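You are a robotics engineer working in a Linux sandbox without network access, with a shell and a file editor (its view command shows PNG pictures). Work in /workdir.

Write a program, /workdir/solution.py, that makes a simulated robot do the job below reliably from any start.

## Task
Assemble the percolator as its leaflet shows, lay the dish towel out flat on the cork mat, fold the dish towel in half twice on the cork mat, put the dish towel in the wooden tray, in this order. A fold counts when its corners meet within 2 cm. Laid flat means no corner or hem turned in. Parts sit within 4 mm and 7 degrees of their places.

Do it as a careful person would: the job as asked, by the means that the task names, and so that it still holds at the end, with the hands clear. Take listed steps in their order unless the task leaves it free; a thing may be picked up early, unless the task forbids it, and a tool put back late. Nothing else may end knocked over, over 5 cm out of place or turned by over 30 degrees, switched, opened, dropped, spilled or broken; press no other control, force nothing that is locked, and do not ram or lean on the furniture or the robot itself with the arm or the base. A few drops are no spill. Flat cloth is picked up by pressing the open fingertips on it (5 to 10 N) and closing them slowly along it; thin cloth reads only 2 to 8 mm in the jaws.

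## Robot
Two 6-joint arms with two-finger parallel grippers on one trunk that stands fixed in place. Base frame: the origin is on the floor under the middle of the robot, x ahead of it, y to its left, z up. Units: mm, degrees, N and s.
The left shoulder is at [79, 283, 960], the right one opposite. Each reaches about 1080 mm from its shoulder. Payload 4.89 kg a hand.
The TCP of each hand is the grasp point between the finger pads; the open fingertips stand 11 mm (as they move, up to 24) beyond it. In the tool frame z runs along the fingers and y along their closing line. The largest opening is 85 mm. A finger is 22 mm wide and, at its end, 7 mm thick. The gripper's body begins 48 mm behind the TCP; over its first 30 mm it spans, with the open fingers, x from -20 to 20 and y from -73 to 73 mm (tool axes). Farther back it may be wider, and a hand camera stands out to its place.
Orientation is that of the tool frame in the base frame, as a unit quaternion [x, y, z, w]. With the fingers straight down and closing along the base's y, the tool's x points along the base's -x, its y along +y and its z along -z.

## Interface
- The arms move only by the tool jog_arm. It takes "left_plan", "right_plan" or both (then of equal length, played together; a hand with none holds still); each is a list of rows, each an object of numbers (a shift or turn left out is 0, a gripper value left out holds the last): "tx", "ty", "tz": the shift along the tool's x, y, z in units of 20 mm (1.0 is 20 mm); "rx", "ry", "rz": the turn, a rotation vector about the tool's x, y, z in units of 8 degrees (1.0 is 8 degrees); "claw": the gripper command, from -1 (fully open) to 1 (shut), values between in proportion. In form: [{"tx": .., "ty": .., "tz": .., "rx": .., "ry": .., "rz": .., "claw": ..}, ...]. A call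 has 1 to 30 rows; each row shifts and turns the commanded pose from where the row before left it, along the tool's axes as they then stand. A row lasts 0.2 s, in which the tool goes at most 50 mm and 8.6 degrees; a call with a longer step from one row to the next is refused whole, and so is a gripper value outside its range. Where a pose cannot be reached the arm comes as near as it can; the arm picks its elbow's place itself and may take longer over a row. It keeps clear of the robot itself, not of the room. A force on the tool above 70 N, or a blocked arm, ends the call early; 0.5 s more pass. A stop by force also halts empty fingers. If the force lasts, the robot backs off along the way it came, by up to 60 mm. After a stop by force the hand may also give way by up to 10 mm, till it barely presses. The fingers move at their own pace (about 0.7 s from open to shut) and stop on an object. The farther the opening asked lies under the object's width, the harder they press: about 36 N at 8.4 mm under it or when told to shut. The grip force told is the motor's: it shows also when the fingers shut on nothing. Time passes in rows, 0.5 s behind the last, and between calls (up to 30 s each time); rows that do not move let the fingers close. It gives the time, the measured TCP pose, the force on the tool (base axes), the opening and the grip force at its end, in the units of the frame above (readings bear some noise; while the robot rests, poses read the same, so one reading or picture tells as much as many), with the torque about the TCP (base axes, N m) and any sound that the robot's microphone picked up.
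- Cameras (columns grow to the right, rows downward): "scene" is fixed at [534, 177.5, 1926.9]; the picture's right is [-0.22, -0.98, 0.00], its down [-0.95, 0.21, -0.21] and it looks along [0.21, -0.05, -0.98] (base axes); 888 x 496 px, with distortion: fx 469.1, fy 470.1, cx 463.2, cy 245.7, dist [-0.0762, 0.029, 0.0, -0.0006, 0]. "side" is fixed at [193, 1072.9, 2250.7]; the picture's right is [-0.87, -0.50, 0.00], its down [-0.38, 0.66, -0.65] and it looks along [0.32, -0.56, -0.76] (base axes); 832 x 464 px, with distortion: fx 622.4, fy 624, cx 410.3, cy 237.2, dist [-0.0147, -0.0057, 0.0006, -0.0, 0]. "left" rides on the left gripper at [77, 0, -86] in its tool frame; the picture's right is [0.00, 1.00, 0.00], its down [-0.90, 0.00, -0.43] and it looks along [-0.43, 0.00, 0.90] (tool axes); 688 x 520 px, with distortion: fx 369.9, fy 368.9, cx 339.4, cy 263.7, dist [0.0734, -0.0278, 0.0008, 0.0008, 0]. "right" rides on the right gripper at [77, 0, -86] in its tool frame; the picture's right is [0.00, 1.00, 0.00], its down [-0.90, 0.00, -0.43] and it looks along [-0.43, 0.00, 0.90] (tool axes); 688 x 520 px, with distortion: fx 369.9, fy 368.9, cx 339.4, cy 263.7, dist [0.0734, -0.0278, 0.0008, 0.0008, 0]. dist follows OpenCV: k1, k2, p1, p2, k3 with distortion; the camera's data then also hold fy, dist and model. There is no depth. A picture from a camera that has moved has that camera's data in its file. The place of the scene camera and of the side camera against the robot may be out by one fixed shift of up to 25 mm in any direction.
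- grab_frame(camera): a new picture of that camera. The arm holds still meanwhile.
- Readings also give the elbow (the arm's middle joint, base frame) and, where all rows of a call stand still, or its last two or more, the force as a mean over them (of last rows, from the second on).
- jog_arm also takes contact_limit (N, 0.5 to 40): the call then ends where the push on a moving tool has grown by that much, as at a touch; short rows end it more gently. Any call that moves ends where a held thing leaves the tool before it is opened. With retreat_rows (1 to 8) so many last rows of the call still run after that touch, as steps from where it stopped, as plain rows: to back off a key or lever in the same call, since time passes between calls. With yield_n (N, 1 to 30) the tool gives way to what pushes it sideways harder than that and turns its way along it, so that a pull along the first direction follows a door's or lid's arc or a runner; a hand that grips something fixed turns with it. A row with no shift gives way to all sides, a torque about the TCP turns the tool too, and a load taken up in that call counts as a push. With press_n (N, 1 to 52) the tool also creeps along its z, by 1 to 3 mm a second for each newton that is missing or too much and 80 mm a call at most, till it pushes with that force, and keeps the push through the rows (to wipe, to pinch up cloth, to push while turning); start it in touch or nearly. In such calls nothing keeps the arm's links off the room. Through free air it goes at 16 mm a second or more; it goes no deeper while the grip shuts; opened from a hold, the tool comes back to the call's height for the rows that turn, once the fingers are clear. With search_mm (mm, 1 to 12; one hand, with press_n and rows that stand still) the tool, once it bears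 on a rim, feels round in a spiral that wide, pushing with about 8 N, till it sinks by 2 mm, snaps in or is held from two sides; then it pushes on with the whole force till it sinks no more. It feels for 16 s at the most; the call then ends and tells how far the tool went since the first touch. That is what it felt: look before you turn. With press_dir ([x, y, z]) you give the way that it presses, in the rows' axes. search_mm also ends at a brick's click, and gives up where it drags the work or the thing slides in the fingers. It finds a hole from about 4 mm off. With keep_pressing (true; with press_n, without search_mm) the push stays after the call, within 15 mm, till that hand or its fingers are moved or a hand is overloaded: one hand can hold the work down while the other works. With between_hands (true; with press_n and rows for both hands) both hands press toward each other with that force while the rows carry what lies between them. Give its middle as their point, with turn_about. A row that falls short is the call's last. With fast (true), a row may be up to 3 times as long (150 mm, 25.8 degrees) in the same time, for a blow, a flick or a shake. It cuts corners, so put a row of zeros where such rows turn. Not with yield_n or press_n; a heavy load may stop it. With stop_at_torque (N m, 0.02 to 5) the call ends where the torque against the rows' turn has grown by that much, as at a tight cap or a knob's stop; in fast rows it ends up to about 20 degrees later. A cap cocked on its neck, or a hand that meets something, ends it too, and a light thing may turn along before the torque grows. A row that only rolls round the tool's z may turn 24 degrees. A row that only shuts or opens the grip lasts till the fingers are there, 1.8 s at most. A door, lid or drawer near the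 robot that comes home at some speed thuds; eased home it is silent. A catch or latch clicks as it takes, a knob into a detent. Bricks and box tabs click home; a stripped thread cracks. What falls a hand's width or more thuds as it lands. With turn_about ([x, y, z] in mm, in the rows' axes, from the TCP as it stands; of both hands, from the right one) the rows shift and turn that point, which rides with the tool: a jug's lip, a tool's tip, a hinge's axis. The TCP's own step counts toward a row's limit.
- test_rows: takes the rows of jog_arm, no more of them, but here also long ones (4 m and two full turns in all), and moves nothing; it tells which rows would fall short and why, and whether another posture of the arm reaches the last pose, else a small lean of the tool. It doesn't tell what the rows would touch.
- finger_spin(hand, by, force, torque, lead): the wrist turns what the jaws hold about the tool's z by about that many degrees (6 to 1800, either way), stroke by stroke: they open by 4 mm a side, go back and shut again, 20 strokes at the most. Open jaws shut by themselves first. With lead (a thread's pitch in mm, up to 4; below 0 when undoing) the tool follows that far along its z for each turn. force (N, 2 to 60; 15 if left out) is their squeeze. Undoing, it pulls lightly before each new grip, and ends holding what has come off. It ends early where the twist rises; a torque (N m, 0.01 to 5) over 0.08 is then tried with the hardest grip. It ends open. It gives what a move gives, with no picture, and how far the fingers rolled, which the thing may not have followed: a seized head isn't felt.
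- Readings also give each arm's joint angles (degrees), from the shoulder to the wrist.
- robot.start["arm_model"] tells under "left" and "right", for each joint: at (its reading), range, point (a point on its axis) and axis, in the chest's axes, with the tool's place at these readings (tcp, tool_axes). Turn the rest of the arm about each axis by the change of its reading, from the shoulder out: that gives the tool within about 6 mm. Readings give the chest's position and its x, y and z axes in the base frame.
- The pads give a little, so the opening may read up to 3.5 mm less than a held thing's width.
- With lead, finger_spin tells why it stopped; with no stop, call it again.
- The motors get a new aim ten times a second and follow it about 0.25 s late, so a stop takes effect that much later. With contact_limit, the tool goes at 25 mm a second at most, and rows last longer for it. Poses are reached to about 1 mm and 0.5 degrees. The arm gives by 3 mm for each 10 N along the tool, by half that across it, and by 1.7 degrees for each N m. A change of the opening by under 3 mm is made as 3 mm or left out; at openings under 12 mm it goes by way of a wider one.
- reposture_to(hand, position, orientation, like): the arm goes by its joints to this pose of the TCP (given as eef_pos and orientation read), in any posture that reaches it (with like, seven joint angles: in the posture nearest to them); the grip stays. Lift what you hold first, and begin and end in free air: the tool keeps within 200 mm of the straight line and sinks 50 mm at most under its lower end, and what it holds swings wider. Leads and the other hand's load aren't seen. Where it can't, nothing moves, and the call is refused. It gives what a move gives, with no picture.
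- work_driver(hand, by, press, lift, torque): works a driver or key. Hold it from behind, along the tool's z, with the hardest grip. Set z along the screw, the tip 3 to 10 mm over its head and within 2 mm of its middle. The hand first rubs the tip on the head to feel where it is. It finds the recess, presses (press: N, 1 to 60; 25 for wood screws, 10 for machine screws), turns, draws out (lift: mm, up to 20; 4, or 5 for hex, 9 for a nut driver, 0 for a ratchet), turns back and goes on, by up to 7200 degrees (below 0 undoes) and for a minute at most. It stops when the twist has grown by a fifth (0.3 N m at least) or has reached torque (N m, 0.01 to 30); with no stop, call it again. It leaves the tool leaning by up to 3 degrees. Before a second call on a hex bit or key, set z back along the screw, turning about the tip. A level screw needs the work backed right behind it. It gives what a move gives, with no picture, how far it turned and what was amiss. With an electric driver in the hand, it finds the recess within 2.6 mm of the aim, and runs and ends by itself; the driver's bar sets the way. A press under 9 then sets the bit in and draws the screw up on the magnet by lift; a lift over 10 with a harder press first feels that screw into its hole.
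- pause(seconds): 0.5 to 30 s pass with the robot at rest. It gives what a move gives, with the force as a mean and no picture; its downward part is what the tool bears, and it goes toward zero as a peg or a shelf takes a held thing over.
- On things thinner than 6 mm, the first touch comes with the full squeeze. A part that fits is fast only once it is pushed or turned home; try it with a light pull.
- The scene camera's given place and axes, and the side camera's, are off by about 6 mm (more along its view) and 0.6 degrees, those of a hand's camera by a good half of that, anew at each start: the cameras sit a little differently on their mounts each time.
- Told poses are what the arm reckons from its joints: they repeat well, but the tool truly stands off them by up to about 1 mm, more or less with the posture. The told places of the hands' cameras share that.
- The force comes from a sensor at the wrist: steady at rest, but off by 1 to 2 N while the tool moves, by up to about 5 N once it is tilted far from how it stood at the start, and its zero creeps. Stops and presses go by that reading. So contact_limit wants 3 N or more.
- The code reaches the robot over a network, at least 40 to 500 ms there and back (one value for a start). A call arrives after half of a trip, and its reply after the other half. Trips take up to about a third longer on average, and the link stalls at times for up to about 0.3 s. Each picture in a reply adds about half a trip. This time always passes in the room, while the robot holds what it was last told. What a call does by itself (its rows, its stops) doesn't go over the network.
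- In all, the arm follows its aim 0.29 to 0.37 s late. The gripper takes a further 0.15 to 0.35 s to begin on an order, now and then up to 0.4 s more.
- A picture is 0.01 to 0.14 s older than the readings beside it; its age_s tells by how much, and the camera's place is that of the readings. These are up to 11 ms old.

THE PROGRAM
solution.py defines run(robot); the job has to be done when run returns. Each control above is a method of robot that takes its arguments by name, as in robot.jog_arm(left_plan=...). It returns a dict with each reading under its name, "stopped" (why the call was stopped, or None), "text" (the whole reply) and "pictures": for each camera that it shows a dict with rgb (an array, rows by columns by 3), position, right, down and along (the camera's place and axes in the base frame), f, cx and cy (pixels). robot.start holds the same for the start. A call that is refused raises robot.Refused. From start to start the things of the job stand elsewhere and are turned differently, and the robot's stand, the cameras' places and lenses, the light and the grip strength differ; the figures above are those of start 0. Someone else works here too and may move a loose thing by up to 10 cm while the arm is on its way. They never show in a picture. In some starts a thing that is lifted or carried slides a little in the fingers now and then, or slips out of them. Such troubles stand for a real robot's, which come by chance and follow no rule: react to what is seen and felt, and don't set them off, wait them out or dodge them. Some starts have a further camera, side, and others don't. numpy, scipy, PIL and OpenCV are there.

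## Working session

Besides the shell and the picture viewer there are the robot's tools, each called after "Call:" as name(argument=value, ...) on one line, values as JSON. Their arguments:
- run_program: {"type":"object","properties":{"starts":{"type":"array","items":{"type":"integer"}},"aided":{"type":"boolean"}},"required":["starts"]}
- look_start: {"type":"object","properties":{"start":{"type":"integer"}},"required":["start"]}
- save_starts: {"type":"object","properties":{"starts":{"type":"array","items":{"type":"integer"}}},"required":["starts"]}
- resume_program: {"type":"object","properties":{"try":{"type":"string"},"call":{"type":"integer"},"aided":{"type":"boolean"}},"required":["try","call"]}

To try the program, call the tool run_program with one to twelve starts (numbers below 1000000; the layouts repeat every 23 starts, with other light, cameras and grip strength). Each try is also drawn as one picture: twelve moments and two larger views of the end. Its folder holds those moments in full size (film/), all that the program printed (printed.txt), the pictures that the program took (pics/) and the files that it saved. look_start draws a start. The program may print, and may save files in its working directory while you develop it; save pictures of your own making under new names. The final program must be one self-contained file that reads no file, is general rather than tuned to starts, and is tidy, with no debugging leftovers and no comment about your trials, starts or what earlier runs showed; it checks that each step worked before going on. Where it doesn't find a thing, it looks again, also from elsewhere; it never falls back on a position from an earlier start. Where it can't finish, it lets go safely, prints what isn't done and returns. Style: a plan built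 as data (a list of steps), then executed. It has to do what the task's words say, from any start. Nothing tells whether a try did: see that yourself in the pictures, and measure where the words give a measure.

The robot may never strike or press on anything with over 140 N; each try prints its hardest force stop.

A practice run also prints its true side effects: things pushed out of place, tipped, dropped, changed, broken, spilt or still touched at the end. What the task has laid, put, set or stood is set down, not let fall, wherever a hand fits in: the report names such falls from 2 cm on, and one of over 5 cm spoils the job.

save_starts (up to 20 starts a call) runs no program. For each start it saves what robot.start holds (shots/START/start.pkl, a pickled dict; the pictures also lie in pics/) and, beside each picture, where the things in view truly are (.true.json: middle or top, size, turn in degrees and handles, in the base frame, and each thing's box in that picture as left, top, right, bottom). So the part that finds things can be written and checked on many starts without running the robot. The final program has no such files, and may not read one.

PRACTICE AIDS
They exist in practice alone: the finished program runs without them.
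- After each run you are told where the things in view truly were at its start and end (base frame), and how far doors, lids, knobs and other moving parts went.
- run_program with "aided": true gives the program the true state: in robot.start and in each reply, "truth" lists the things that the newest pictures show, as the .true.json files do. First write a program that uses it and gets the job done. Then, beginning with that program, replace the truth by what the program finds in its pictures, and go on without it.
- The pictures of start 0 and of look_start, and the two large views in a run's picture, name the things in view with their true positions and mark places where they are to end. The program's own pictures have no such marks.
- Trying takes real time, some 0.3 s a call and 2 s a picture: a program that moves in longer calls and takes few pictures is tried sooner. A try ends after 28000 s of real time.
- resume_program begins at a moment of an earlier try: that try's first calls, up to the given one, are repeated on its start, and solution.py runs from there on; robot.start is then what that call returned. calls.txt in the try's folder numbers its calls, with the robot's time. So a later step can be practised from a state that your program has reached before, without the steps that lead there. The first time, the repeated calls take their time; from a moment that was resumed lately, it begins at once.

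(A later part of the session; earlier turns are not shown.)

```bash
cd /workdir && cat p/30_arms.py p/40_table.py p/60_plan.py; cat x/tw.py x/once.py
```

```text
# ---------------------------------------------------------------- the arms

SHOULDER = {hand: np.array([60.0, 420.0 * side, 960.0]) for hand, side in SIDE.items()}
FINGERTIP = 23.0
FULL_OPENING = 85.0
UPPER_ARM, FOREARM, LONGEST_STRETCH, SHARPEST_BEND = 425.0, 392.0, 804.0, 269.0


def arm_plane(hand, place, frame):
    """For a tool pose: the bearing of the arm's plane, the arm's stretch in it and the wrist's bend."""
    wrist = place - 242 * frame[:, 2] - SHOULDER[hand]
    bearing = angle_of(wrist) + SIDE[hand] * np.degrees(np.arcsin(min(1.0, 133.5 / np.hypot(*wrist[:2]))))
    onward = unit(np.cross(frame[:, 2], heading(bearing + 90)))
    forearm_end = wrist - 100 * onward
    out, up = forearm_end @ heading(bearing), forearm_end[2]
    stretch = np.hypot(out, up)
    elbow = np.arccos(np.clip((stretch ** 2 + FOREARM ** 2 - UPPER_ARM ** 2) / (2 * stretch * FOREARM), -1, 1))
    return bearing, stretch, np.degrees(np.arctan2(out, up) + elbow + np.arctan2(onward[2], onward @ heading(bearing)))


def by_fingertips(point, frame, opening=0.0):
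    """The tool pose that has the fingertips at this point; they draw back as they open."""
    return point - (FINGERTIP - 12 * (opening / FULL_OPENING) ** 3) * frame[:, 2], frame


def within_reach(hand, place, frame):
    """The pose, tipped about the fingertips toward the shoulder as little as the arm's length asks."""
    toward = angle_of(SHOULDER[hand] - place + 242 * frame[:, 2])
    for angle in range(51):
        pose = by_fingertips(place + FINGERTIP * frame[:, 2], lean(frame, toward, angle))
        if arm_plane(hand, *pose)[1] <= LONGEST_STRETCH:
            return pose
    raise Trouble(f"the {hand} hand cannot reach {np.round(place)}")


def pose_values(hand, place, frame):
    """A pose as place, lean and yaw, the yaw counted so that the wrist never rolls through its stop."""
    axis = np.cross(frame[:, 2], UP)
    swing = axis * np.arctan2(np.linalg.norm(axis), -frame[2, 2]) / max(np.linalg.norm(axis), 1e-9)
    yaw = angle_of(-Rotation.from_rotvec(-swing).apply(frame[:, 0]))
    bearing = arm_plane(hand, place, frame)[0]
    return [*place, *swing, bearing + wrap(yaw - bearing)]


def poses_along(keys, marks):
    """The places and turns at these fractional indices into a list of pose values."""
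    values = np.stack([np.interp(marks, np.arange(len(keys)), column) for column in np.transpose(keys)], axis=1)
    yaws = Rotation.from_rotvec(np.outer(np.radians(values[:, 6]), UP))
    return values[:, :3], Rotation.from_rotvec(values[:, 3:6]) * yaws * Rotation.from_matrix(down())


def steps_along(keys, marks):
    """The shifts and turns from each mark to the next, in the tool's axes."""
    places, turns = poses_along(keys, marks)
    back = turns[:-1].inv()
    return back.apply(np.diff(places, axis=0)), (back * turns[1:]).as_rotvec(degrees=True)


def claw(opening):
    return float(np.clip(1 - 2 * opening / FULL_OPENING, -1, 1))


class Arms:
    """Both arms, moved by poses in the base frame."""

    def __init__(self, robot):
        self.robot, self.state = robot, robot.start
        self.mounts = {camera: np.zeros(6) for camera in (*SIDE, "scene")}

    def place(self, hand):
        return np.array(self.state[hand + "_eef_pos"], float)

    def frame(self, hand):
        return Rotation.from_quat(self.state[hand + "_orientation"]).as_matrix()

    def opening(self, hand):
        return float(self.state[hand + "_width"])

    def shifted(self, hand, shift):
        return self.place(hand) + shift, self.frame(hand)

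    def look(self, camera):
        shot = Shot(self.robot.grab_frame(camera=camera)["pictures"][camera], camera, self.mounts[camera])
        if camera in SIDE:
            shot.mask_fingers(self.opening(camera))
        return shot

    def jog(self, rows, **options):
        """Plays rows for one hand or both; tells whether the robot cut the call short."""
        try:
            self.state = self.robot.jog_arm(**{hand + "_plan": plan for hand, plan in rows.items()}, **options)
        except self.robot.Refused as refusal:
            raise Trouble(f"a move was refused ({refusal})")
        note_state(self)
        return bool(self.state["stopped"])

    def move(self, ways, pace=45.0, ramp=1, rest=0, opening=None, contact=None, press=None, tries=4):
        """Takes each hand through its pose or list of poses, at pace mm a row.

        ramp rows ease the start and the end, and rest rows let things settle. With contact (N)
        the move ends at a touch, and the result tells whether it did. With press (N) the
        fingertips bear on what is under them all the way.
        """
        ways = {hand: way if isinstance(way, list) else [way] for hand, way in ways.items()}
        keys = {}
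        for hand, way in ways.items():
            poses = [within_reach(hand, *pose) for pose in way]
            keys[hand] = [pose_values(hand, *pose) for pose in [self.shifted(hand, 0)] + poses]
        legs = len(next(iter(keys.values()))) - 1
        fine = np.linspace(0, legs, 20 * legs + 1)
        costs = [np.linalg.norm(part, axis=1) / limit for values in keys.values()
                 for part, limit in zip(steps_along(values, fine), (pace, 8.2))]
        spent = np.concatenate([[0], np.cumsum(np.max(costs, axis=0) + 1e-6)])
        speeds = np.convolve(np.ones(int(np.ceil(spent[-1]))), np.ones(ramp))
        marks = np.interp(np.concatenate([[0], np.cumsum(speeds)]) / speeds.sum() * spent[-1], spent, fine)
        rows = {}
        for hand, values in keys.items():
            shifts, turns = steps_along(values, marks)
            numbers = np.vstack([np.zeros((3 if press else 0, 6)), np.hstack([shifts / 20, turns / 8]), np.zeros((rest, 6))])
            rows[hand] = [dict(zip(("tx", "ty", "tz", "rx", "ry", "rz"), row)) for row in numbers.tolist()]
            if opening is not None:
                rows[hand][0]["claw"] = claw(opening)
        options = {name: value for name, value in (("contact_limit", contact), ("press_n", press)) if value}
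        for first in range(0, len(numbers), 30):
            if self.jog({hand: plan[first:first + 30] for hand, plan in rows.items()}, **options):
                if contact is not None:
                    return True
                if "left the tool" not in self.state["stopped"] or tries == 1:
                    raise Trouble(f"a move was stopped ({self.state['stopped']})")
                places = {hand: poses_along(values, fine)[0] for hand, values in keys.items()}
                off = sum(np.linalg.norm(places[hand] - self.place(hand), axis=1) for hand in keys)
                leg = min(int(fine[np.argmin(off)]), legs - 1)
                rest_of_ways = {hand: way[leg:] for hand, way in ways.items()}
                return self.move(rest_of_ways, pace, ramp, rest, opening, None, press, tries - 1)
        for hand, values in keys.items():
            if np.linalg.norm(self.place(hand) - values[-1][:3]) > 25:
                raise Trouble(f"the {hand} hand fell short of {np.round(values[-1][:3])}")
        return False

    def grip(self, hands, opening):
        self.jog({hand: [{"claw": claw(opening)}] for hand in hands})

    def pinch(self, hands, force=8):
        """Presses the open fingertips on cloth and shuts them slowly along it."""
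        for _ in range(4):
            opening = max(13.0, *(self.opening(hand) for hand in hands))
            stages = [*np.linspace(opening, 13, int(opening / 6))[1:], 0, 0, 0, 0]
            rows = [{"tx": 0.0}] + [{"claw": claw(stage), "tx": 0.002 * (-1) ** k} for k, stage in enumerate(stages)]
            if not self.jog({hand: rows for hand in hands}, press_n=force):
                return

    def withdraw(self, height):
        """Draws hands that are below a height back along their fingers, then up to it."""
        ways = {}
        for hand in SIDE:
            place, frame = self.shifted(hand, -45 * self.frame(hand)[:, 2])
            if place[2] < height:
                ways[hand] = [(place, frame), (at(place, height), frame)]
        if ways:
            self.move(ways)


# ---------------------------------------------------------------- the table

MAT_SIZE, MAT_THICKNESS = (400.0, 560.0), 4.0
TRAY_SIZE, TRAY_RIM, TRAY_FLOOR = (285.0, 225.0), 35.0, 6.0
REACH_MIDDLE = np.array([790.0, 0.0])
LOOK_HEIGHT = 1090.0


def facing(hand, yaw=0.0):
    """Fingers down and closing toward the bearing yaw, the camera on the hand's own side."""
    return down(yaw - 90 * SIDE[hand])


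class Table:
    """The work top with the cork mat and the tray, measured with the hand cameras."""

    def __init__(self, arms):
        self.arms = arms
        self.mat = self.mat_z = self.front = self.tray = None

    def overview(self, middle, height=LOOK_HEIGHT):
        """Two pictures from above, one from each side of a middle, as far as the arms reach across."""
        x = np.clip(middle[0] - 20, 600, 840)
        self.arms.move({hand: (np.array([x, side * max(side * middle[1] + 128, -130), height]), facing(hand))
                        for hand, side in SIDE.items()}, rest=2, opening=FULL_OPENING)
        return [self.arms.look(hand) for hand in SIDE]

    def find_mat(self, shots, middle):
        grid = Grid(middle, 330, 480, 2.0)
        view = mosaic(shots, grid, self.mat_z)
        score, middle, bearing = find_rectangle(view, grid, MAT_SIZE, view.brown, view.green)
        note("mat", round(score, 2), middle, bearing, self.mat_z)
        if score < 0.3:
            raise Trouble("the cork mat is not in view")
        self.mat = Rectangle(middle, bearing, *MAT_SIZE)

    def find_front(self, shots):
        """The table's front edge: where its top ends between the mat and the robot."""
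        grid = Grid(self.mat.middle - (MAT_SIZE[0] / 2 + 40, 0), 60, 200, 1.0)
        view = mosaic(shots, grid, self.mat_z - MAT_THICKNESS)
        rise = np.diff(view.green.mean(axis=1))
        row = int(np.argmax(ndimage.uniform_filter1d(rise, 5)))
        if rise[max(row - 4, 0):row + 5].sum() < 0.4:
            raise Trouble("the table's front edge is not in view")
        self.front = grid.place([row + 0.5, 0])[0]
        note("front", self.front)

    def survey(self, attempt):
        """Finds the mat, then calibrates both hand cameras and the mat's height on its grain."""
        middle = REACH_MIDDLE + (0, (0, 120, -120)[attempt % 3])
        shots = self.overview(middle - (40, 0)) + self.overview(middle + (40, 0))
        agreement, self.mat_z = max(cork_height(*shots[k::2], middle) for k in (0, 1))
        note("cork", self.mat_z, agreement)
        if agreement < 0.3:
            raise Trouble("no cork is in view")
        self.find_mat(shots, middle)
        for yaw, tilt, distance in ((-55, 0, 270), (0, 22, 270), (0, -15, 330), (55, 0, 270)):
            self.arms.move({hand: viewpoint(at(self.mat.middle + (-60, 190 * side), self.mat_z),
                                            ahead(yaw * side, tilt), distance) for hand, side in SIDE.items()}, rest=2)
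            shots += [self.arms.look(hand) for hand in SIDE]
        self.mat_z = calibrate(shots, self.arms.mounts, self.mat.middle, self.mat_z)
        self.find_mat(shots, self.mat.middle)
        self.find_front(shots)
        self.tray = self.find_tray()

    def find_tray(self):
        """The rim of the tray beside the mat."""
        rim = self.mat_z - MAT_THICKNESS + TRAY_RIM
        middle = self.mat.middle - (20, (MAT_SIZE[1] + TRAY_SIZE[1]) / 2 + 30)
        for shift in ((0, 0), (-60, -80), (60, -80), (0, 0)):
            target = at(middle + shift, rim)
            self.arms.move({"right": viewpoint(target + (25, 0, 0), ahead(0, 18), 380)}, rest=2, opening=FULL_OPENING)
            grid = Grid(target, 260, 260, 2.0)
            view = Layers(self.arms.look("right"), grid, rim)
            wood = view.seen & ~view.green & (view.yellow > -0.3) & (self.mat.beyond(grid.xy) > 8)
            score, found, bearing = find_rectangle(view, grid, TRAY_SIZE, wood, view.seen & ~wood)
            note("tray", round(score, 2), found, bearing)
            if score > 0.5 and gap(found, target) < 50:
                return Rectangle(found, bearing, *TRAY_SIZE)
            if score > 0.3:
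                middle = found - shift
        raise Trouble("the wooden tray was not found")


# ---------------------------------------------------------------- the plan

@dataclass(eq=False)
class Step:
    """One piece of the job; act does it and checks it, and let_go frees the hands when that fails."""
    aim: str
    act: Callable
    let_go: Callable
    tries: int
    begin_again_at: "Step" = None
    failures: int = 0


def make_plan(arms):
    table = Table(arms)
    percolator, towel = Percolator(arms, table), Towel(arms, table)
    spreading = Step("lay the dish towel out flat on the cork mat", towel.spread, towel.let_go, 9)
    if V.get('towel'): return [Step("find", table.survey, None, 1), spreading, Step("fold the dish towel in half", towel.fold_once, towel.let_go, 5, spreading), Step("fold the dish towel in half again", towel.fold_again, towel.let_go, 5, spreading), Step("put the dish towel in the wooden tray", towel.stow, towel.let_go, 5, spreading)]
    return [
        Step("find the cork mat and the tray", table.survey, partial(arms.withdraw, LOOK_HEIGHT), 3),
        *(Step(f"fit the {part.name}", partial(percolator.fit, part), percolator.let_go, 5) for part in PARTS),
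        spreading,
        Step("fold the dish towel in half", towel.fold_once, towel.let_go, 5, spreading),
        Step("fold the dish towel in half again", towel.fold_again, towel.let_go, 5, spreading),
        Step("put the dish towel in the wooden tray", towel.stow, towel.let_go, 5, spreading),
    ]


def execute(plan):
    """Works through the steps, trying again where one fails; gives the steps that are left undone."""
    index = 0
    while index < len(plan):
        step = plan[index]
        note("STEP", step.aim, step.failures)
        if _t.time() - note_state.t0 > V.get('limit', 4500): break
        try:
            step.act(step.failures)
            index += 1
        except Trouble as trouble:
            if not V: print(f"Could not {step.aim}: {trouble}.")
            note("TROUBLE", trouble)
            step.failures += 1
            try:
                step.let_go()
            except Trouble as hitch:
                print(f"While letting go: {hitch}.")
                note("TROUBLE2", hitch)
            if isinstance(trouble, Spoiled):
                index = plan.index(step.begin_again_at)
            if step.failures >= step.tries:
                break
    return plan[index:]


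def run(robot):
    undone = execute(make_plan(Arms(robot)))
    note("END", [step.aim for step in undone])
    print("Not done: " + "; ".join(step.aim for step in undone) if undone else "The job is done.")
V.update(towel=1, limit=2300)
V.update(limit=2400)
```

```bash
cd /workdir && cat p/10_shot.py p/20_towel_sight.py
```

```text
# ---------------------------------------------------------------- pictures

CAMERA_PLACE = np.array([77.0, 0.0, -86.0])
CAMERA_AXIS = np.array([-0.431, 0.0, 0.902])
CAMERA_FRAME = np.stack([[0.0, 1.0, 0.0], np.cross(CAMERA_AXIS, [0, 1, 0]), CAMERA_AXIS], axis=1)


def viewpoint(target, frame, distance):
    """The tool pose that has the target in the middle of the hand camera's picture."""
    return np.asarray(target, float) - frame @ (CAMERA_PLACE + distance * CAMERA_AXIS), frame


class Grid:
    """A level raster about a middle: rows run along x, columns along y."""

    def __init__(self, middle, half_x, half_y, step):
        self.step = step
        self.origin = np.array([middle[0] - half_x, middle[1] - half_y], float)
        self.shape = (int(2 * half_x / step) + 1, int(2 * half_y / step) + 1)
        self.xy = self.place(np.stack(np.indices(self.shape), axis=-1))

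    def place(self, cell):
        return self.origin + np.asarray(cell, float) * self.step

    def cell(self, point):
        return (np.asarray(point, float)[..., :2] - self.origin) / self.step

    def points(self, z):
        return np.dstack([self.xy, np.full(self.shape, float(z))])

    def read(self, layer, points):
        cells = np.moveaxis(self.cell(points), -1, 0)
        return ndimage.map_coordinates(layer.astype(np.float32), cells, order=1)

    def disc(self, radius):
        size = 2 * max(1, int(round(radius / self.step))) + 1
        return cv2.getStructuringElement(cv2.MORPH_ELLIPSE, (size, size))


class Shot:
    """A camera's picture; mount is that camera's measured turn (degrees) and shift (mm)."""

    def __init__(self, picture, camera, mount):
        self.camera, self.mount = camera, mount
        self.rgb = np.asarray(picture["rgb"], np.float32)
        self.told_place = np.array(picture["position"], float)
        axes = np.stack([picture[name] for name in ("right", "down", "along")], axis=1)
        self.told_frame = Rotation.from_matrix(axes).as_matrix()
        self.focal = np.array([picture["f"], picture.get("fy", picture["f"])], float)
        self.middle = np.array([picture["cx"], picture["cy"]], float)
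        self.distortion = np.array(picture.get("dist", np.zeros(5)), float)
        self.free = np.ones(self.rgb.shape[:2], np.uint8)

    def pose(self, mount=None):
        mount = self.mount if mount is None else mount
        frame = self.told_frame @ Rotation.from_rotvec(mount[:3], degrees=True).as_matrix()
        return self.told_place + self.told_frame @ mount[3:], frame

    def project(self, points):
        place, frame = self.pose()
        local = (np.asarray(points, float) - place) @ frame
        depth = np.maximum(local[..., 2], 1e-3)
        x, y = np.clip(local[..., 0] / depth, -1.5, 1.5), np.clip(local[..., 1] / depth, -1.5, 1.5)
        k1, k2, p1, p2, k3 = self.distortion
        r = x * x + y * y
        radial = 1 + r * (k1 + r * (k2 + r * k3))
        bent = np.stack([x * radial + 2 * p1 * x * y + p2 * (r + 2 * x * x),
                         y * radial + 2 * p2 * x * y + p1 * (r + 2 * y * y)], axis=-1)
        return self.middle + self.focal * bent

    def rays(self, pixels):
        """The base-frame directions in which these pixels (column, row) look."""
        bent = (np.asarray(pixels, float).reshape(-1, 1, 2) - self.middle) / self.focal
        flat = cv2.undistortPoints(bent, np.eye(3), self.distortion).reshape(-1, 2)
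        rays = np.column_stack([flat, np.ones(len(flat))]) @ self.pose()[1].T
        return rays / np.linalg.norm(rays, axis=1, keepdims=True)

    def mask_fingers(self, opening):
        """Marks the pixels that the hand's own fingers cover."""
        frame = self.told_frame @ CAMERA_FRAME.T
        place = self.told_place - frame @ CAMERA_PLACE
        inner, tip = opening / 2 - 3, 28 - 13 * (opening / 85) ** 2
        for sign in (1, -1):
            for corners in ([(inner, tip), (inner + 16, tip), (inner + 23, -22), (inner, -22)],
                            [(inner, -20), (inner + 31, -20), (66, -70), (inner / 3, -70)]):
                box = np.array([[x, sign * y, z] for y, z in corners for x in (-15, 15)])
                pixels = self.project(place + box @ frame.T)
                cv2.fillConvexPoly(self.free, cv2.convexHull(pixels.astype(np.int32)), 0)

    def sample(self, points, fingers_too=False):
        """The colours at a 2D array of points, and which of them are in view."""
        pixels = self.project(points).astype(np.float32)
        colours = cv2.remap(self.rgb, pixels, None, cv2.INTER_LINEAR)
        return colours, cv2.remap(self.free | fingers_too, pixels, None, cv2.INTER_NEAREST) > 0


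def tints(colours):
    """Log red/green and log green/blue: shade cancels out and a colour cast only shifts them."""
    logs = np.log(colours + 6)
    return logs[..., 0] - logs[..., 1], logs[..., 1] - logs[..., 2]


def cork_tints(shot):
    """The tints of the brown surfaces in a picture, to which all colours are referred."""
    red, yellow = tints(cv2.blur(shot.rgb, (5, 5)))
    brown = (shot.free > 0) & (yellow > 0.4) & (red > 0.12) & (red < 0.7)
    if brown.sum() < 1500:
        return 0.37, 0.61
    return float(np.median(red[brown])), float(np.median(yellow[brown]))


class Layers:
    """A picture as seen from straight above, true to scale at one height."""

    def __init__(self, shot, grid, z):
        self.colours, self.seen = shot.sample(grid.points(z))
        red, yellow = tints(cv2.GaussianBlur(self.colours, (0, 0), 0.9 / grid.step))
        cork_red, cork_yellow = cork_tints(shot)
        self.red, self.yellow = red - cork_red, yellow - cork_yellow
        self.brown = self.seen & (self.yellow > -0.22) & (np.abs(self.red) < 0.28)
        self.green = self.seen & (self.red < -0.36) & (self.yellow > -0.55)
        self.grey = np.log(self.colours.mean(axis=2) + 6)


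def mosaic(shots, grid, z):
    """Layers of several pictures joined: each place is taken from the steepest view of it."""
    views = [Layers(shot, grid, z) for shot in shots]
    offs = []
    for shot, view in zip(shots, views):
        inside = cv2.erode(view.seen.astype(np.uint8), grid.disc(3)) > 0
        place = shot.pose()[0]
        offs.append(np.where(inside, np.linalg.norm(grid.xy - place[:2], axis=2) / (place[2] - z), np.inf))
    best, joined = np.argmin(offs, axis=0), views[0]
    for name in ("red", "yellow", "brown", "green", "grey"):
        setattr(joined, name, np.choose(best, [getattr(view, name) for view in views]))
    joined.seen = np.isfinite(np.min(offs, axis=0))
    for mask in (joined.brown, joined.green):
        mask &= joined.seen
    return joined


def peak(score):
    """The place of a score map's maximum, to a fraction of a cell; None if it lies on the border."""
    i, j = np.unravel_index(np.argmax(score), score.shape)
    if i in (0, score.shape[0] - 1) or j in (0, score.shape[1] - 1):
        return None
    lines = (score[i - 1:i + 2, j], score[i, j - 1:j + 2])
    return np.array([i, j]) + [0.5 * (a - c) / min(a - 2 * b + c, -1e-9) for a, b, c in lines]


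# ---------------------------------------------------------------- camera calibration

def grain(shot, grid, z):
    """The cork's grain from above, and where the picture shows cork."""
    view = Layers(shot, grid, z)
    fine, coarse = (cv2.GaussianBlur(view.grey, (0, 0), s / grid.step) for s in (max(1.0, grid.step), 6))
    return fine - coarse, cv2.erode(view.brown.astype(np.uint8), grid.disc(6)) > 0


def cork_height(first, second, middle):
    """How well the cork's grain agrees in two pictures of one camera at best, and at which height."""
    grid = Grid(middle, 300, 420, 2.0)
    best = (0.0, 0.0)
    for z in np.arange(620.0, 880.0, 5.0):
        (a, a_ok), (b, b_ok) = grain(first, grid, z), grain(second, grid, z)
        both = a_ok & b_ok
        if both.sum() > 3000:
            best = max(best, (float(np.corrcoef(a[both], b[both])[0, 1]), z))
    return best


def match_grain(shots, grid, z, reach):
    """Places on the cork that two pictures share, as (picture, picture, ray, ray) in camera axes."""
    half, search = int(20 / grid.step), int(reach / grid.step)
    views = [grain(shot, grid, z) for shot in shots]
    whole = [cv2.erode(ok.astype(np.uint8), np.ones((2 * half + 1,) * 2, np.uint8)) > 0 for _, ok in views]
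    matches = []
    for a, b in combinations(range(len(shots)), 2):
        found = []
        for i in range(half + search, grid.shape[0] - half - search, 2 * half):
            for j in range(half + search, grid.shape[1] - half - search, 2 * half):
                if whole[a][i, j] and whole[b][i, j]:
                    patch = views[a][0][i - half:i + half + 1, j - half:j + half + 1]
                    wide = half + search
                    area = views[b][0][i - wide:i + wide + 1, j - wide:j + wide + 1]
                    score = cv2.matchTemplate(area, patch, cv2.TM_CCOEFF_NORMED)
                    place = peak(score)
                    if place is not None and score.max() > 0.65:
                        found.append([grid.place([i, j]), grid.place(np.add([i, j], place - search))])
        if len(found) >= 4:
            ends = np.concatenate([found, np.full((len(found), 2, 1), z)], axis=2)
            rays = [(ends[:, k] - shots[n].pose()[0]) @ shots[n].pose()[1] for k, n in enumerate((a, b))]
            matches.append((shots[a], shots[b], *rays))
    return matches


def calibrate(shots, mounts, middle, z):
    """Fits both hand cameras' mounts (in place) and the mat's height to the cork's grain."""
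    grid = Grid(middle, 230, 310, 0.8)

    def on_cork(shot, rays, values):
        place, frame = shot.pose(values[:6] if shot.camera == "left" else values[6:12])
        rays = rays @ frame.T
        return place[:2] + rays[:, :2] * (values[12] - place[2]) / rays[:, 2:]

    def misfit(values, matches):
        apart = [(on_cork(a, rays_a, values) - on_cork(b, rays_b, values)).ravel()
                 for a, b, rays_a, rays_b in matches]
        return np.concatenate(apart + [values[:12] / np.tile([0.5] * 3 + [4.0] * 3, 2)])

    for reach in (16, 4):
        matches = match_grain(shots, grid, z, reach)
        if sum(len(match[2]) for match in matches) < 40:
            raise Trouble("the hand cameras could not be calibrated on the cork")
        start = np.concatenate([mounts["left"], mounts["right"], [z]])
        fit = least_squares(misfit, start, args=(matches,), loss="soft_l1", f_scale=0.7)
        mounts["left"][:], mounts["right"][:], z = fit.x[:6], fit.x[6:12], float(fit.x[12])
        note("calibrate", fit.x.round(2), len(fit.fun) // 2, np.percentile(np.abs(fit.fun), [50, 90]).round(2))
    return z


# ---------------------------------------------------------------- mat and tray

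def find_rectangle(view, grid, size, inside, outside):
    """The middle and bearing at which a rectangle has 'inside' within its edges and 'outside' round them."""
    evidence = (inside.astype(np.float32) - outside.astype(np.float32))
    reach = int((np.hypot(*size) / 2 + 16) / grid.step)
    padded = cv2.copyMakeBorder(evidence, reach, reach, reach, reach, cv2.BORDER_CONSTANT, value=0)
    offsets = (np.stack(np.indices((2 * reach + 1,) * 2), axis=-1) - reach) * grid.step

    def best_at(angle):
        beyond = np.maximum(np.abs(offsets @ heading(angle)[:2]) - size[0] / 2,
                            np.abs(offsets @ heading(angle + 90)[:2]) - size[1] / 2)
        template = np.clip(-beyond / grid.step, -1, 1) * (np.abs(beyond) < 12)
        score = cv2.matchTemplate(padded, template.astype(np.float32), cv2.TM_CCORR)
        place = peak(score)
        if place is None:
            return 0.0, None, angle
        return score.max() / np.abs(template).sum(), grid.place(place), angle

    coarse = max((best_at(angle) for angle in np.arange(-45, 46, 3.0)), key=lambda found: found[0])
    return max((best_at(coarse[2] + more) for more in np.arange(-2, 2.1, 0.5)), key=lambda found: found[0])



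@dataclass
class Rectangle:
    """Something oblong that lies level; length is measured along the bearing."""
    middle: np.ndarray
    bearing: float
    length: float
    width: float

    def beyond(self, points):
        """How far points lie outside the edges (negative inside)."""
        offsets = np.asarray(points, float)[..., :2] - self.middle[:2]
        return np.maximum(np.abs(offsets @ heading(self.bearing)[:2]) - self.length / 2,
                          np.abs(offsets @ heading(self.bearing + 90)[:2]) - self.width / 2)

    def corners(self):
        along, across = heading(self.bearing)[:2] * self.length / 2, heading(self.bearing + 90)[:2] * self.width / 2
        return self.middle[:2] + np.array([along + across, across - along, -along - across, along - across])


# ---------------------------------------------------------------- seeing the towel

TOWEL_LENGTH, TOWEL_WIDTH = 414.0, 293.0


def largest_patch(mask):
    count, labels, stats, _ = cv2.connectedComponentsWithStats(mask.astype(np.uint8))
    if count < 2:
        return np.zeros(mask.shape, bool)
    return labels == 1 + np.argmax(stats[1:, cv2.CC_STAT_AREA])


def border(mask):
    """The outer border of a mask's one patch, as (row, column) pairs."""
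    lines, _ = cv2.findContours(mask.astype(np.uint8), cv2.RETR_EXTERNAL, cv2.CHAIN_APPROX_NONE)
    return max(lines, key=len)[:, 0, ::-1]


def weave(view, grid):
    """The stripes at each place as complex numbers: their strength, at four times their bearing."""
    slope = sum(part * ndimage.gaussian_filter(view.red, 1.5 / grid.step, order=order)
                for part, order in ((1, (1, 0)), (1j, (0, 1))))
    return np.abs(slope) ** 2 * np.exp(4j * np.angle(slope))


@dataclass
class Tip:
    """A jutting corner of the outline: its place, the bearing that halves it and its angle."""
    place: np.ndarray
    inward: float
    angle: float


@dataclass(frozen=True)
class Form:
    """The outline of the towel in one state: its size, and how far sides and corners may be off."""
    name: str
    lengths: tuple
    widths: tuple
    stray: float
    bluntness: float


FLAT = Form("flat", (406, 422), (287, 301), 6, 6.5)
NEARLY_FLAT = Form("flat", (404, 424), (286, 303), 7, 12)
ROUGHLY_FLAT = Form("flat", (402, 424), (284, 303), 10, 20)
HALVED = Form("folded in half", (288, 304.5), (200, 214), 7, 9)
ROUGHLY_HALVED = Form("folded in half", (282, 318), (196, 217), 18, 18)
QUARTERED = Form("folded in four", (197, 221), (139, 160), 10, 16)
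STOWED = Form("folded in four", (184, 221), (132, 160), 12, 18)


class LyingTowel:
    """The towel as the hand cameras see it from above; its area is 0 if they do not."""

    def __init__(self, shots, middle, z, half=(290, 400), on_wood=False):
        self.grid = grid = Grid(middle, *half, 1.0)
        view = mosaic(shots, grid, z)
        red = cv2.morphologyEx((view.seen & (view.red > 0.4)).astype(np.uint8), cv2.MORPH_OPEN, grid.disc(1))
        if on_wood:
            cloth = cv2.morphologyEx(red, cv2.MORPH_CLOSE, grid.disc(12))
        else:
            cloth = view.seen & (view.red > -0.3) & ((view.yellow < -0.2) | (view.red > 0.45))
            cloth &= cv2.dilate(red, grid.disc(13)) > 0
        cloth = cv2.morphologyEx(cloth.astype(np.uint8), cv2.MORPH_OPEN, grid.disc(1))
        self.mask = ndimage.binary_fill_holes(largest_patch(cloth))
        self.area, self.middle = float(self.mask.sum()), middle
        if self.area < 4000:
            self.area = 0.0
            return
        self.outline = grid.place(border(self.mask))
        self.middle = grid.xy[self.mask].mean(axis=0)
        self.depth = ndimage.distance_transform_edt(self.mask)
        self.whole = bool(view.seen[cv2.dilate(self.mask.astype(np.uint8), grid.disc(4)) > 0].all())
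        self.weave = np.angle(ndimage.gaussian_filter(weave(view, grid) * (self.depth > 5), 12))

    def depth_at(self, points):
        """How far inside the outline these points lie (0 outside)."""
        return self.grid.read(self.depth, points)

    def tips(self):
        line, count = self.outline, len(self.outline)
        back, ahead_of = (np.roll(line, shift, axis=0) - line for shift in (28, -28))
        back, ahead_of = (np.arctan2(v[:, 1], v[:, 0]) for v in (back, ahead_of))
        opening = np.abs(wrap(np.degrees(ahead_of - back)))
        halving = np.degrees(np.angle(np.exp(1j * back) + np.exp(1j * ahead_of)))
        sharpest = ndimage.minimum_filter1d(opening + 1e-6 * np.arange(count), 41, mode="wrap")
        found = np.nonzero((opening + 1e-6 * np.arange(count) == sharpest) & (opening < 140))[0]
        return [Tip(line[k], halving[k], opening[k]) for k in found
                if self.depth_at([line[k] + 10 * heading(halving[k])[:2]])[0] > 0.5]

    def near_hem(self):
        """Both ends of a long hem that faces the robot and lies open, with the stripes along it; else None."""
        def merit(left, right):
            bearing = angle_of(left.place - right.place)
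            if (not TOWEL_LENGTH - 28 < gap(left.place, right.place) < TOWEL_LENGTH + 18
                    or abs(bearing - 90) > 35 or max(left.angle, right.angle) > 135):
                return 0.0
            line = np.linspace(left.place, right.place, 24)[3:-3]
            stripes = np.maximum(np.cos(self.weave - 4 * np.radians(bearing)), 0) ** 2 * self.mask
            inside, outside = (self.grid.read(stripes, line + depth * heading(bearing - 90)[:2]) for depth in (25, -24))
            return inside.mean() - outside.mean()

        best = max(permutations(self.tips(), 2), key=lambda tips: merit(*tips), default=None)
        note("  near hem", best and (round(merit(*best), 2), [(t.place, round(t.angle)) for t in best]))
        if best is None or merit(*best) < 0.6:
            return None
        squared = [min(self.corners(), key=partial(gap, tip.place)) for tip in best]
        return {hand: corner if gap(corner, tip.place) < 14 else tip.place
                for hand, corner, tip in zip(SIDE, squared, best)}

    def rectangle(self):
        """The rectangle that fits the outline best, its bearing along the longer sides."""
        middle, size, bearing = cv2.minAreaRect(self.outline.astype(np.float32))
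        fit = least_squares(lambda v: Rectangle(v[:2], *v[2:]).beyond(self.outline), [*middle, bearing, *size],
                            loss="soft_l1", f_scale=2)
        bearing, length, width = fit.x[2:] + [0, 1, 1]
        if length < width:
            bearing, length, width = bearing + 90, width, length
        return Rectangle(fit.x[:2], wrap(bearing, 180), length, width)

    def corners(self):
        """Where neighbouring sides meet, each side taken as straight over its last 100 mm."""
        box, found = self.rectangle().corners(), []
        for k, corner in enumerate(box):
            ways = [unit(box[(k + step) % 4] - corner) for step in (1, -1)]
            local = (self.outline - corner) @ np.transpose(ways)
            offsets = []
            for along, across in (local.T, local.T[::-1]):
                side = (along > 12) & (along < 100) & (across < np.minimum(along, 40))
                offsets.append(np.polyfit(along[side], across[side], 1)[1] if side.sum() > 20 else 0.0)
            found.append(corner + offsets[0] * ways[1] + offsets[1] * ways[0])
        return found

    def ends(self, near):
        """The left and the right one of the two near or the two far corners."""
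        pair = sorted(self.corners(), key=lambda corner: corner[0], reverse=not near)[:2]
        return dict(zip(SIDE, sorted(pair, key=lambda corner: -corner[1])))

    def middle_line(self):
        """The bearing from the near side's middle to the far side's, and how far that is from square to them."""
        close, far = self.ends(near=True), self.ends(near=False)
        bearing = angle_of(far["left"] + far["right"] - close["left"] - close["right"])
        return bearing, angle_of(close["left"] + far["left"] - close["right"] - far["right"]) - 90 - bearing

    def bluntness(self):
        """How far the outline stays short of each corner."""
        return [float(np.linalg.norm(self.outline - corner, axis=1).min()) for corner in self.corners()]

    def lies_as(self, form):
        shape = self.rectangle()
        return (form.lengths[0] < shape.length < form.lengths[1] and form.widths[0] < shape.width < form.widths[1]
                and np.percentile(np.abs(shape.beyond(self.outline)), 97) < form.stray
                and max(self.bluntness()) < form.bluntness)


def upper_flap(shot, crease):
    """Of a towel doubled along its diagonal, the flaps before the crease: the side of the upper one's corner."""
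    grid = Grid(crease - (75, 0, 0), 45, 70, 1.5)
    view = Layers(shot, grid, crease[2])
    cloth = cv2.erode((cv2.blur(view.red, (13, 13)) > 0.2).astype(np.uint8), grid.disc(6))
    note("  weave", np.round(np.degrees(np.angle((weave(view, grid) * cloth).sum())) / 4 % 90), cloth.mean().round(2))
    return "left" if (weave(view, grid) * cloth).sum().imag > 0 else "right"


def drift(before, after, place):
    """How far the cloth about a place has moved between two pictures of a fixed camera."""
    grid, reach = Grid(place, 64, 56, 1.0), 18
    first, second = (Layers(shot, grid, place[2]).red for shot in (before, after))
    score = cv2.matchTemplate(second, first[reach:-reach, reach:-reach], cv2.TM_CCOEFF_NORMED)
    found = peak(score)
    note("  drift", found is not None and found - reach, round(score.max(), 2))
    return np.zeros(2) if found is None or score.max() < 0.7 else (found - reach) * grid.step


def hanging_tip(shot, near):
    """The ray to the lowest point of the towel, which hangs about the upright line through 'near'."""
    red, yellow = tints(cv2.GaussianBlur(shot.rgb, (0, 0), 1.0))
    pale = (shot.free > 0) & (shot.rgb.min(axis=2) > 70) & (np.abs(red - yellow) < 0.2)
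    cast_red, cast_yellow = (np.median(t[pale]) if pale.sum() > 2000 else 0.1 for t in (red, yellow))
    red, yellow = red - cast_red, yellow - cast_yellow
    green = cv2.GaussianBlur(shot.rgb[..., 1], (0, 0), 0.7)
    sliver = green < 0.8 * cv2.morphologyEx(green, cv2.MORPH_CLOSE, np.ones((1, 45)))
    sure = largest_patch(cv2.morphologyEx(((shot.free > 0) & (red > 0.3) & (red - yellow > 0.4)).astype(np.uint8),
                                          cv2.MORPH_CLOSE, np.ones((15, 15))))
    cloth = ((red > 0.17) & (red - yellow > 0.15)) | (sliver & (red > 0.02) & (red - yellow > -0.06))
    cloth &= ndimage.distance_transform_edt(~sure) < 120
    cloth = cv2.morphologyEx(((cloth | sure) & (shot.free > 0)).astype(np.uint8), cv2.MORPH_CLOSE, np.ones((5, 5)))
    cloth = largest_patch(cloth)
    if cloth.sum() < 400:
        return None
    pixels = border(cloth)[:, ::-1]
    place, rays = shot.pose()[0], shot.rays(pixels)
    toward = at(np.asarray(near) - place, 0)
    heights = rays[:, 2] / np.maximum(rays @ unit(toward), 0.1)
    lowest = int(np.argmin(heights))
    column, row = pixels[lowest]
    cut_off = cv2.erode(shot.free, np.ones((9, 9)), borderValue=0)[row, column] == 0
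    return None if cut_off else (place, rays[lowest])


def meeting_point(rays):
    """The point nearest to several rays, and its largest distance from one of them."""
    across = [np.eye(3) - np.outer(way, way) for _, way in rays]
    point = np.linalg.solve(sum(across), sum(m @ place for m, (place, _) in zip(across, rays)))
    return point, max(np.linalg.norm(m @ (point - place)) for m, (place, _) in zip(across, rays))
```

```bash
cd /workdir && cat t_fl.py t_to.py t_cu.py lg3.py ed.py; python3 t_to.py 042; python3 t_fl.py 042
```

```text
import glob,re,sys,ast,numpy as np
for run in sys.argv[1:]:
  for d in sorted(glob.glob(f'runs/{run}*')):
    txt=open(d+'/log.txt').read()
    for m in re.finditer(r'\n  flap (\w+)(.*?)TOWEL view (\S+)',txt,re.S):
        h=m[1][0]; blk=m[2]
        if 'TROUBLE' in blk: continue
        ev=[]; P=None; k=None
        for l in blk.split('\n'):
            q=re.search(r'l(\[.*?\]) w(\S+) r(\[.*?\]) w(\S+)',l)
            if q: P=np.array(ast.literal_eval(q[1 if h=='l' else 3])); w=q[2 if h=='l' else 4]
            if l.startswith('TOWEL') and 'no truth' not in l: ev.append((l.split()[1],np.array(ast.literal_eval(l.split()[2])),P,w))
        k=int(np.argmin(np.linalg.norm(ev[1][1]-ev[1][2],axis=1))); V=np.array(ast.literal_eval(m[3])); pre=np.array(ast.literal_eval(re.findall(r'TOWEL flaps (\S+)',txt[:m.start()+1])[-1]))
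        s=1 if h=='l' else -1
        print(d[5:8],d[14:],h,k,'flapz',pre[k,2]-745,'slid',ev[0][1][k,[0,2]]-[589,740],*[f"{t}{((C[k]-P)*[1,s,1]).tolist()}".replace(', ',',') for t,C,P,w in ev[1:] if t!='held' or C is ev[1][1]],'w',ev[1][3],'end',((V[k]-ev[-1][2])*[1,s,1])[:2],'z',V[k,2]-745)
import glob,re,sys,ast,numpy as np
for run in sys.argv[1:]:
  for d in sorted(glob.glob(f'runs/{run}*')):
    out=[]; step=None; ev=[]
    for l in open(d+'/log.txt'):
        if l.startswith('STEP'): step=l.split()[1]; ev=[]
        m=re.search(r'l(\[.*?\]) w(\S+) r(\[.*?\]) w(\S+)',l)
        if m: P=[np.array(ast.literal_eval(m[k])) for k in (1,3)]
        if l.startswith('TOWEL') and 'no truth' not in l and step=='lay':
            t=l.split()[1]; C=np.array(ast.literal_eval(l.split()[2])); ev.append((t,C,P))
            if t=='view':
                names=[e[0] for e in ev]
                if names[:2]==['slid','held'] and 'laid' in names:
                    s=''
                    for h in (0,1):
                        k=int(np.argmin(np.linalg.norm(ev[1][1]-ev[1][2][h],axis=1)))
                        if k%2: s+=f"{'LR'[h]}{k} {ev[0][1][k,0]-589},{ev[0][1][k,2]-740}>{(ev[1][1][k]-ev[1][2][h])[0]},{abs((ev[1][1][k]-ev[1][2][h])[1])}>z{C[k,2]-745}"
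                    out.append(s)
                ev=[]
    print(d[5:8],d[14:],' | '.join(out))
import glob,re,sys,ast,numpy as np
for run in sys.argv[1:]:
  for d in sorted(glob.glob(f'runs/{run}*')):
    out=[]; pos=None; step=None; last=None
    for l in open(d+'/log.txt'):
        if l.startswith('STEP'): step=l.split()[1]
        m=re.search(r'l(\[.*?\]) w(\S+) r(\[.*?\]) w(\S+)',l)
        if m: pos={'l':(np.array(ast.literal_eval(m[1])),float(m[2])),'r':(np.array(ast.literal_eval(m[3])),float(m[4]))}
        if l.startswith('TOWEL') and 'no truth' not in l and step=='lay':
            t=l.split()[1]; C=np.array(ast.literal_eval(l.split()[2]),float)
            if t=='hanging' and last!='hanging': out.append('g%d'%np.argmin(C[:,2]))
            if t=='flaps':
                out.append('k'+''.join(str(np.argmin(np.linalg.norm(C-p,axis=1)))+h+'(%d)'%np.linalg.norm(C-p,axis=1).min() for h,(p,w) in pos.items() if w<10))
            if t=='view' and float(l.split()[3])>.9:
                out.append('['+' '.join(f"{'f' if C[k,0]>780 else 'n'}{k}:{C[k,2]-745:.0f}" for k in range(4) if C[k,2]>748)+']')
            last=t
    print(d[5:8],d[14:],*out)
import glob,re,sys
for d in sorted(glob.glob(f'runs/{sys.argv[1]}_start{sys.argv[2] if len(sys.argv)>2 else "*"}')):
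    out=[]
    for l in open(d+'/log.txt'):
        l=l.rstrip()
        if l.startswith('STEP'):
            if re.match(r'STEP (fit|find).* 0$',l): continue
            out.append('\n #'+{'lay':'L','put':'S'}.get(l.split()[1],'F2' if 'again' in l else 'F1' if 'fold' in l else l[5:]))
        elif l.startswith('  seen'):
            m=re.search(r'(\d+x\d+) stray ([\d.]+)/\d+ area ([\d.]+) blunt \[(.*?)\]',l); a=float(m[3])
            sides=re.search(r'sides \[(.*)\]',l); sides=[int(x) for x in sides[1].split(',')] if sides else [0]
            out.append('a%d'%(a*100) if float(m[2])>22 else '%s/s%d/b%d'%(m[1],float(m[2]),max(map(int,m[4].split())))+('(%d)'%max(sides) if max(sides)<60 else '(%d)'%max(sorted(sides)[:2]) if sorted(sides)[1]<60 else ''))
        elif l.startswith('TROUBLE'): out.append('!'+l[8:].replace('the ','').replace('towel','')[:34])
        elif l.startswith('  variant'): out.append('v'+l.split()[1])
        elif l.startswith('  offset') and len(l)<14: out.append('o'+l.split()[1])
        elif l.startswith('  smooth'): out.append('SM')
        elif 'left the tool' in l: out.append('SLIP')
        elif l.startswith(('END','EXC')): out.append(l[:8])
    print(d[9:],*out)
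def sub(path, old, new, count=1):
    s=open(path).read(); assert old in s, (path, old[:60]); open(path,'w').write(s.replace(old,new,count))
def between(path, a, b, new):
    s=open(path).read(); i=s.index(a); j=s.index(b,i) if b else len(s); open(path,'w').write(s[:i]+new+s[j:])
H,N,SH,TS,PS,A,TB,P,T,PL=['p/'+f for f in ('00_head.py','01_note.py','10_shot.py','20_towel_sight.py','25_part_sight.py','30_arms.py','40_table.py','45_percolator.py','50_towel.py','60_plan.py')]
042 138 R1 -13,-10>17,14>z1
042 139 L3 -16,-3>8,17>z0 | R1 -13,-9>17,14>z2
042 140 R3 -15,-4>9,16>z0
042 141 L3 -15,-8>8,12>z0 | R1 -16,-7>8,15>z0 | L3 -14,-8>8,14>z0
042 142 L3 -16,-7>10,22>z2 | R1 -5,-13>23,7>z7 | L3 -14,-10>8,13>z0
042 143 R1 -14,-13>21,5>z16 | L3 -18,-8>4,13>z0 | R1 -3,-14>21,8>z19
042 144 L1 -18,-5>6,13>z0
042 145 R3 -16,-5>8,17>z0
042 146 R1 -16,-10>8,14>z0 | L3 -17,-10>7,12>z1
042 147 L3 -16,-9>6,19>z0 | R1 -15,-7>9,13>z1
042 148 L3 -14,-8>8,14>z1 | R1 -14,-10>11,14>z2
042 149 L3 -16,-9>6,14>z0 | R1 -12,-8>3,1>z2
042 138 l 3 flapz 0 slid [-18  -5] held[5,-1,-2] hung[2,-1,-6] laid[-1,-1,-7] w 1.5 end [26  9] z 1
042 139 r 1 flapz 0 slid [-13  -8] held[7,2,-2] hung[2,3,-8] laid[-2,3,-6] w 1.4 end [21 15] z 1
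042 140 l 1 flapz 2 slid [-20  -2] held[3,8,-1] hung[1,7,-4] laid[-1,8,-4] w 2.1 end [22 21] z 0
042 141 r 1 flapz 0 slid [-18  -9] held[4,1,-1] hung[1,1,-6] laid[-1,1,-5] w 1.4 end [25 10] z 0
042 142 r 1 flapz 0 slid [-15 -12] held[17,0,-5] hung[4,0,-17] laid[-4,0,-17] w 2.0 end [12  3] z 8
042 142 r 1 flapz 0 slid [-10 -14] held[20,1,-5] hung[4,2,-20] laid[-5,2,-20] w 2.0 end [12 -1] z 8
042 143 l 3 flapz 1 slid [-21  -5] held[3,1,-1] hung[1,0,-3] laid[0,0,-3] w 1.9 end [28  8] z 0
042 144 r 3 flapz 1 slid [-17  -3] held[5,-1,-1] hung[1,-2,-7] laid[-1,-2,-7] w 1.6 end [24  9] z 0
042 145 l 1 flapz 0 slid [-21 -11] held[2,8,0] hung[1,8,-2] laid[0,8,-2] w 2.1 end [22 19] z 0
042 146 l 3 flapz 0 slid [-20  -7] held[3,-1,-2] hung[1,-1,-4] laid[-1,0,-4] w 1.9 end [22 13] z 0
042 147 r 1 flapz 0 slid [-15  -7] held[8,0,-1] hung[3,-1,-9] laid[0,0,-8] w 1.6 end [22  7] z 0
042 148 r 1 flapz 0 slid [-18 -12] held[7,1,-2] hung[2,0,-7] laid[-2,0,-6] w 1.6 end [20 15] z 3
042 149 r 1 flapz 0 slid [-15  -9] held[8,2,-2] hung[2,2,-8] laid[-1,2,-8] w 1.6 end [22 14] z 0
```

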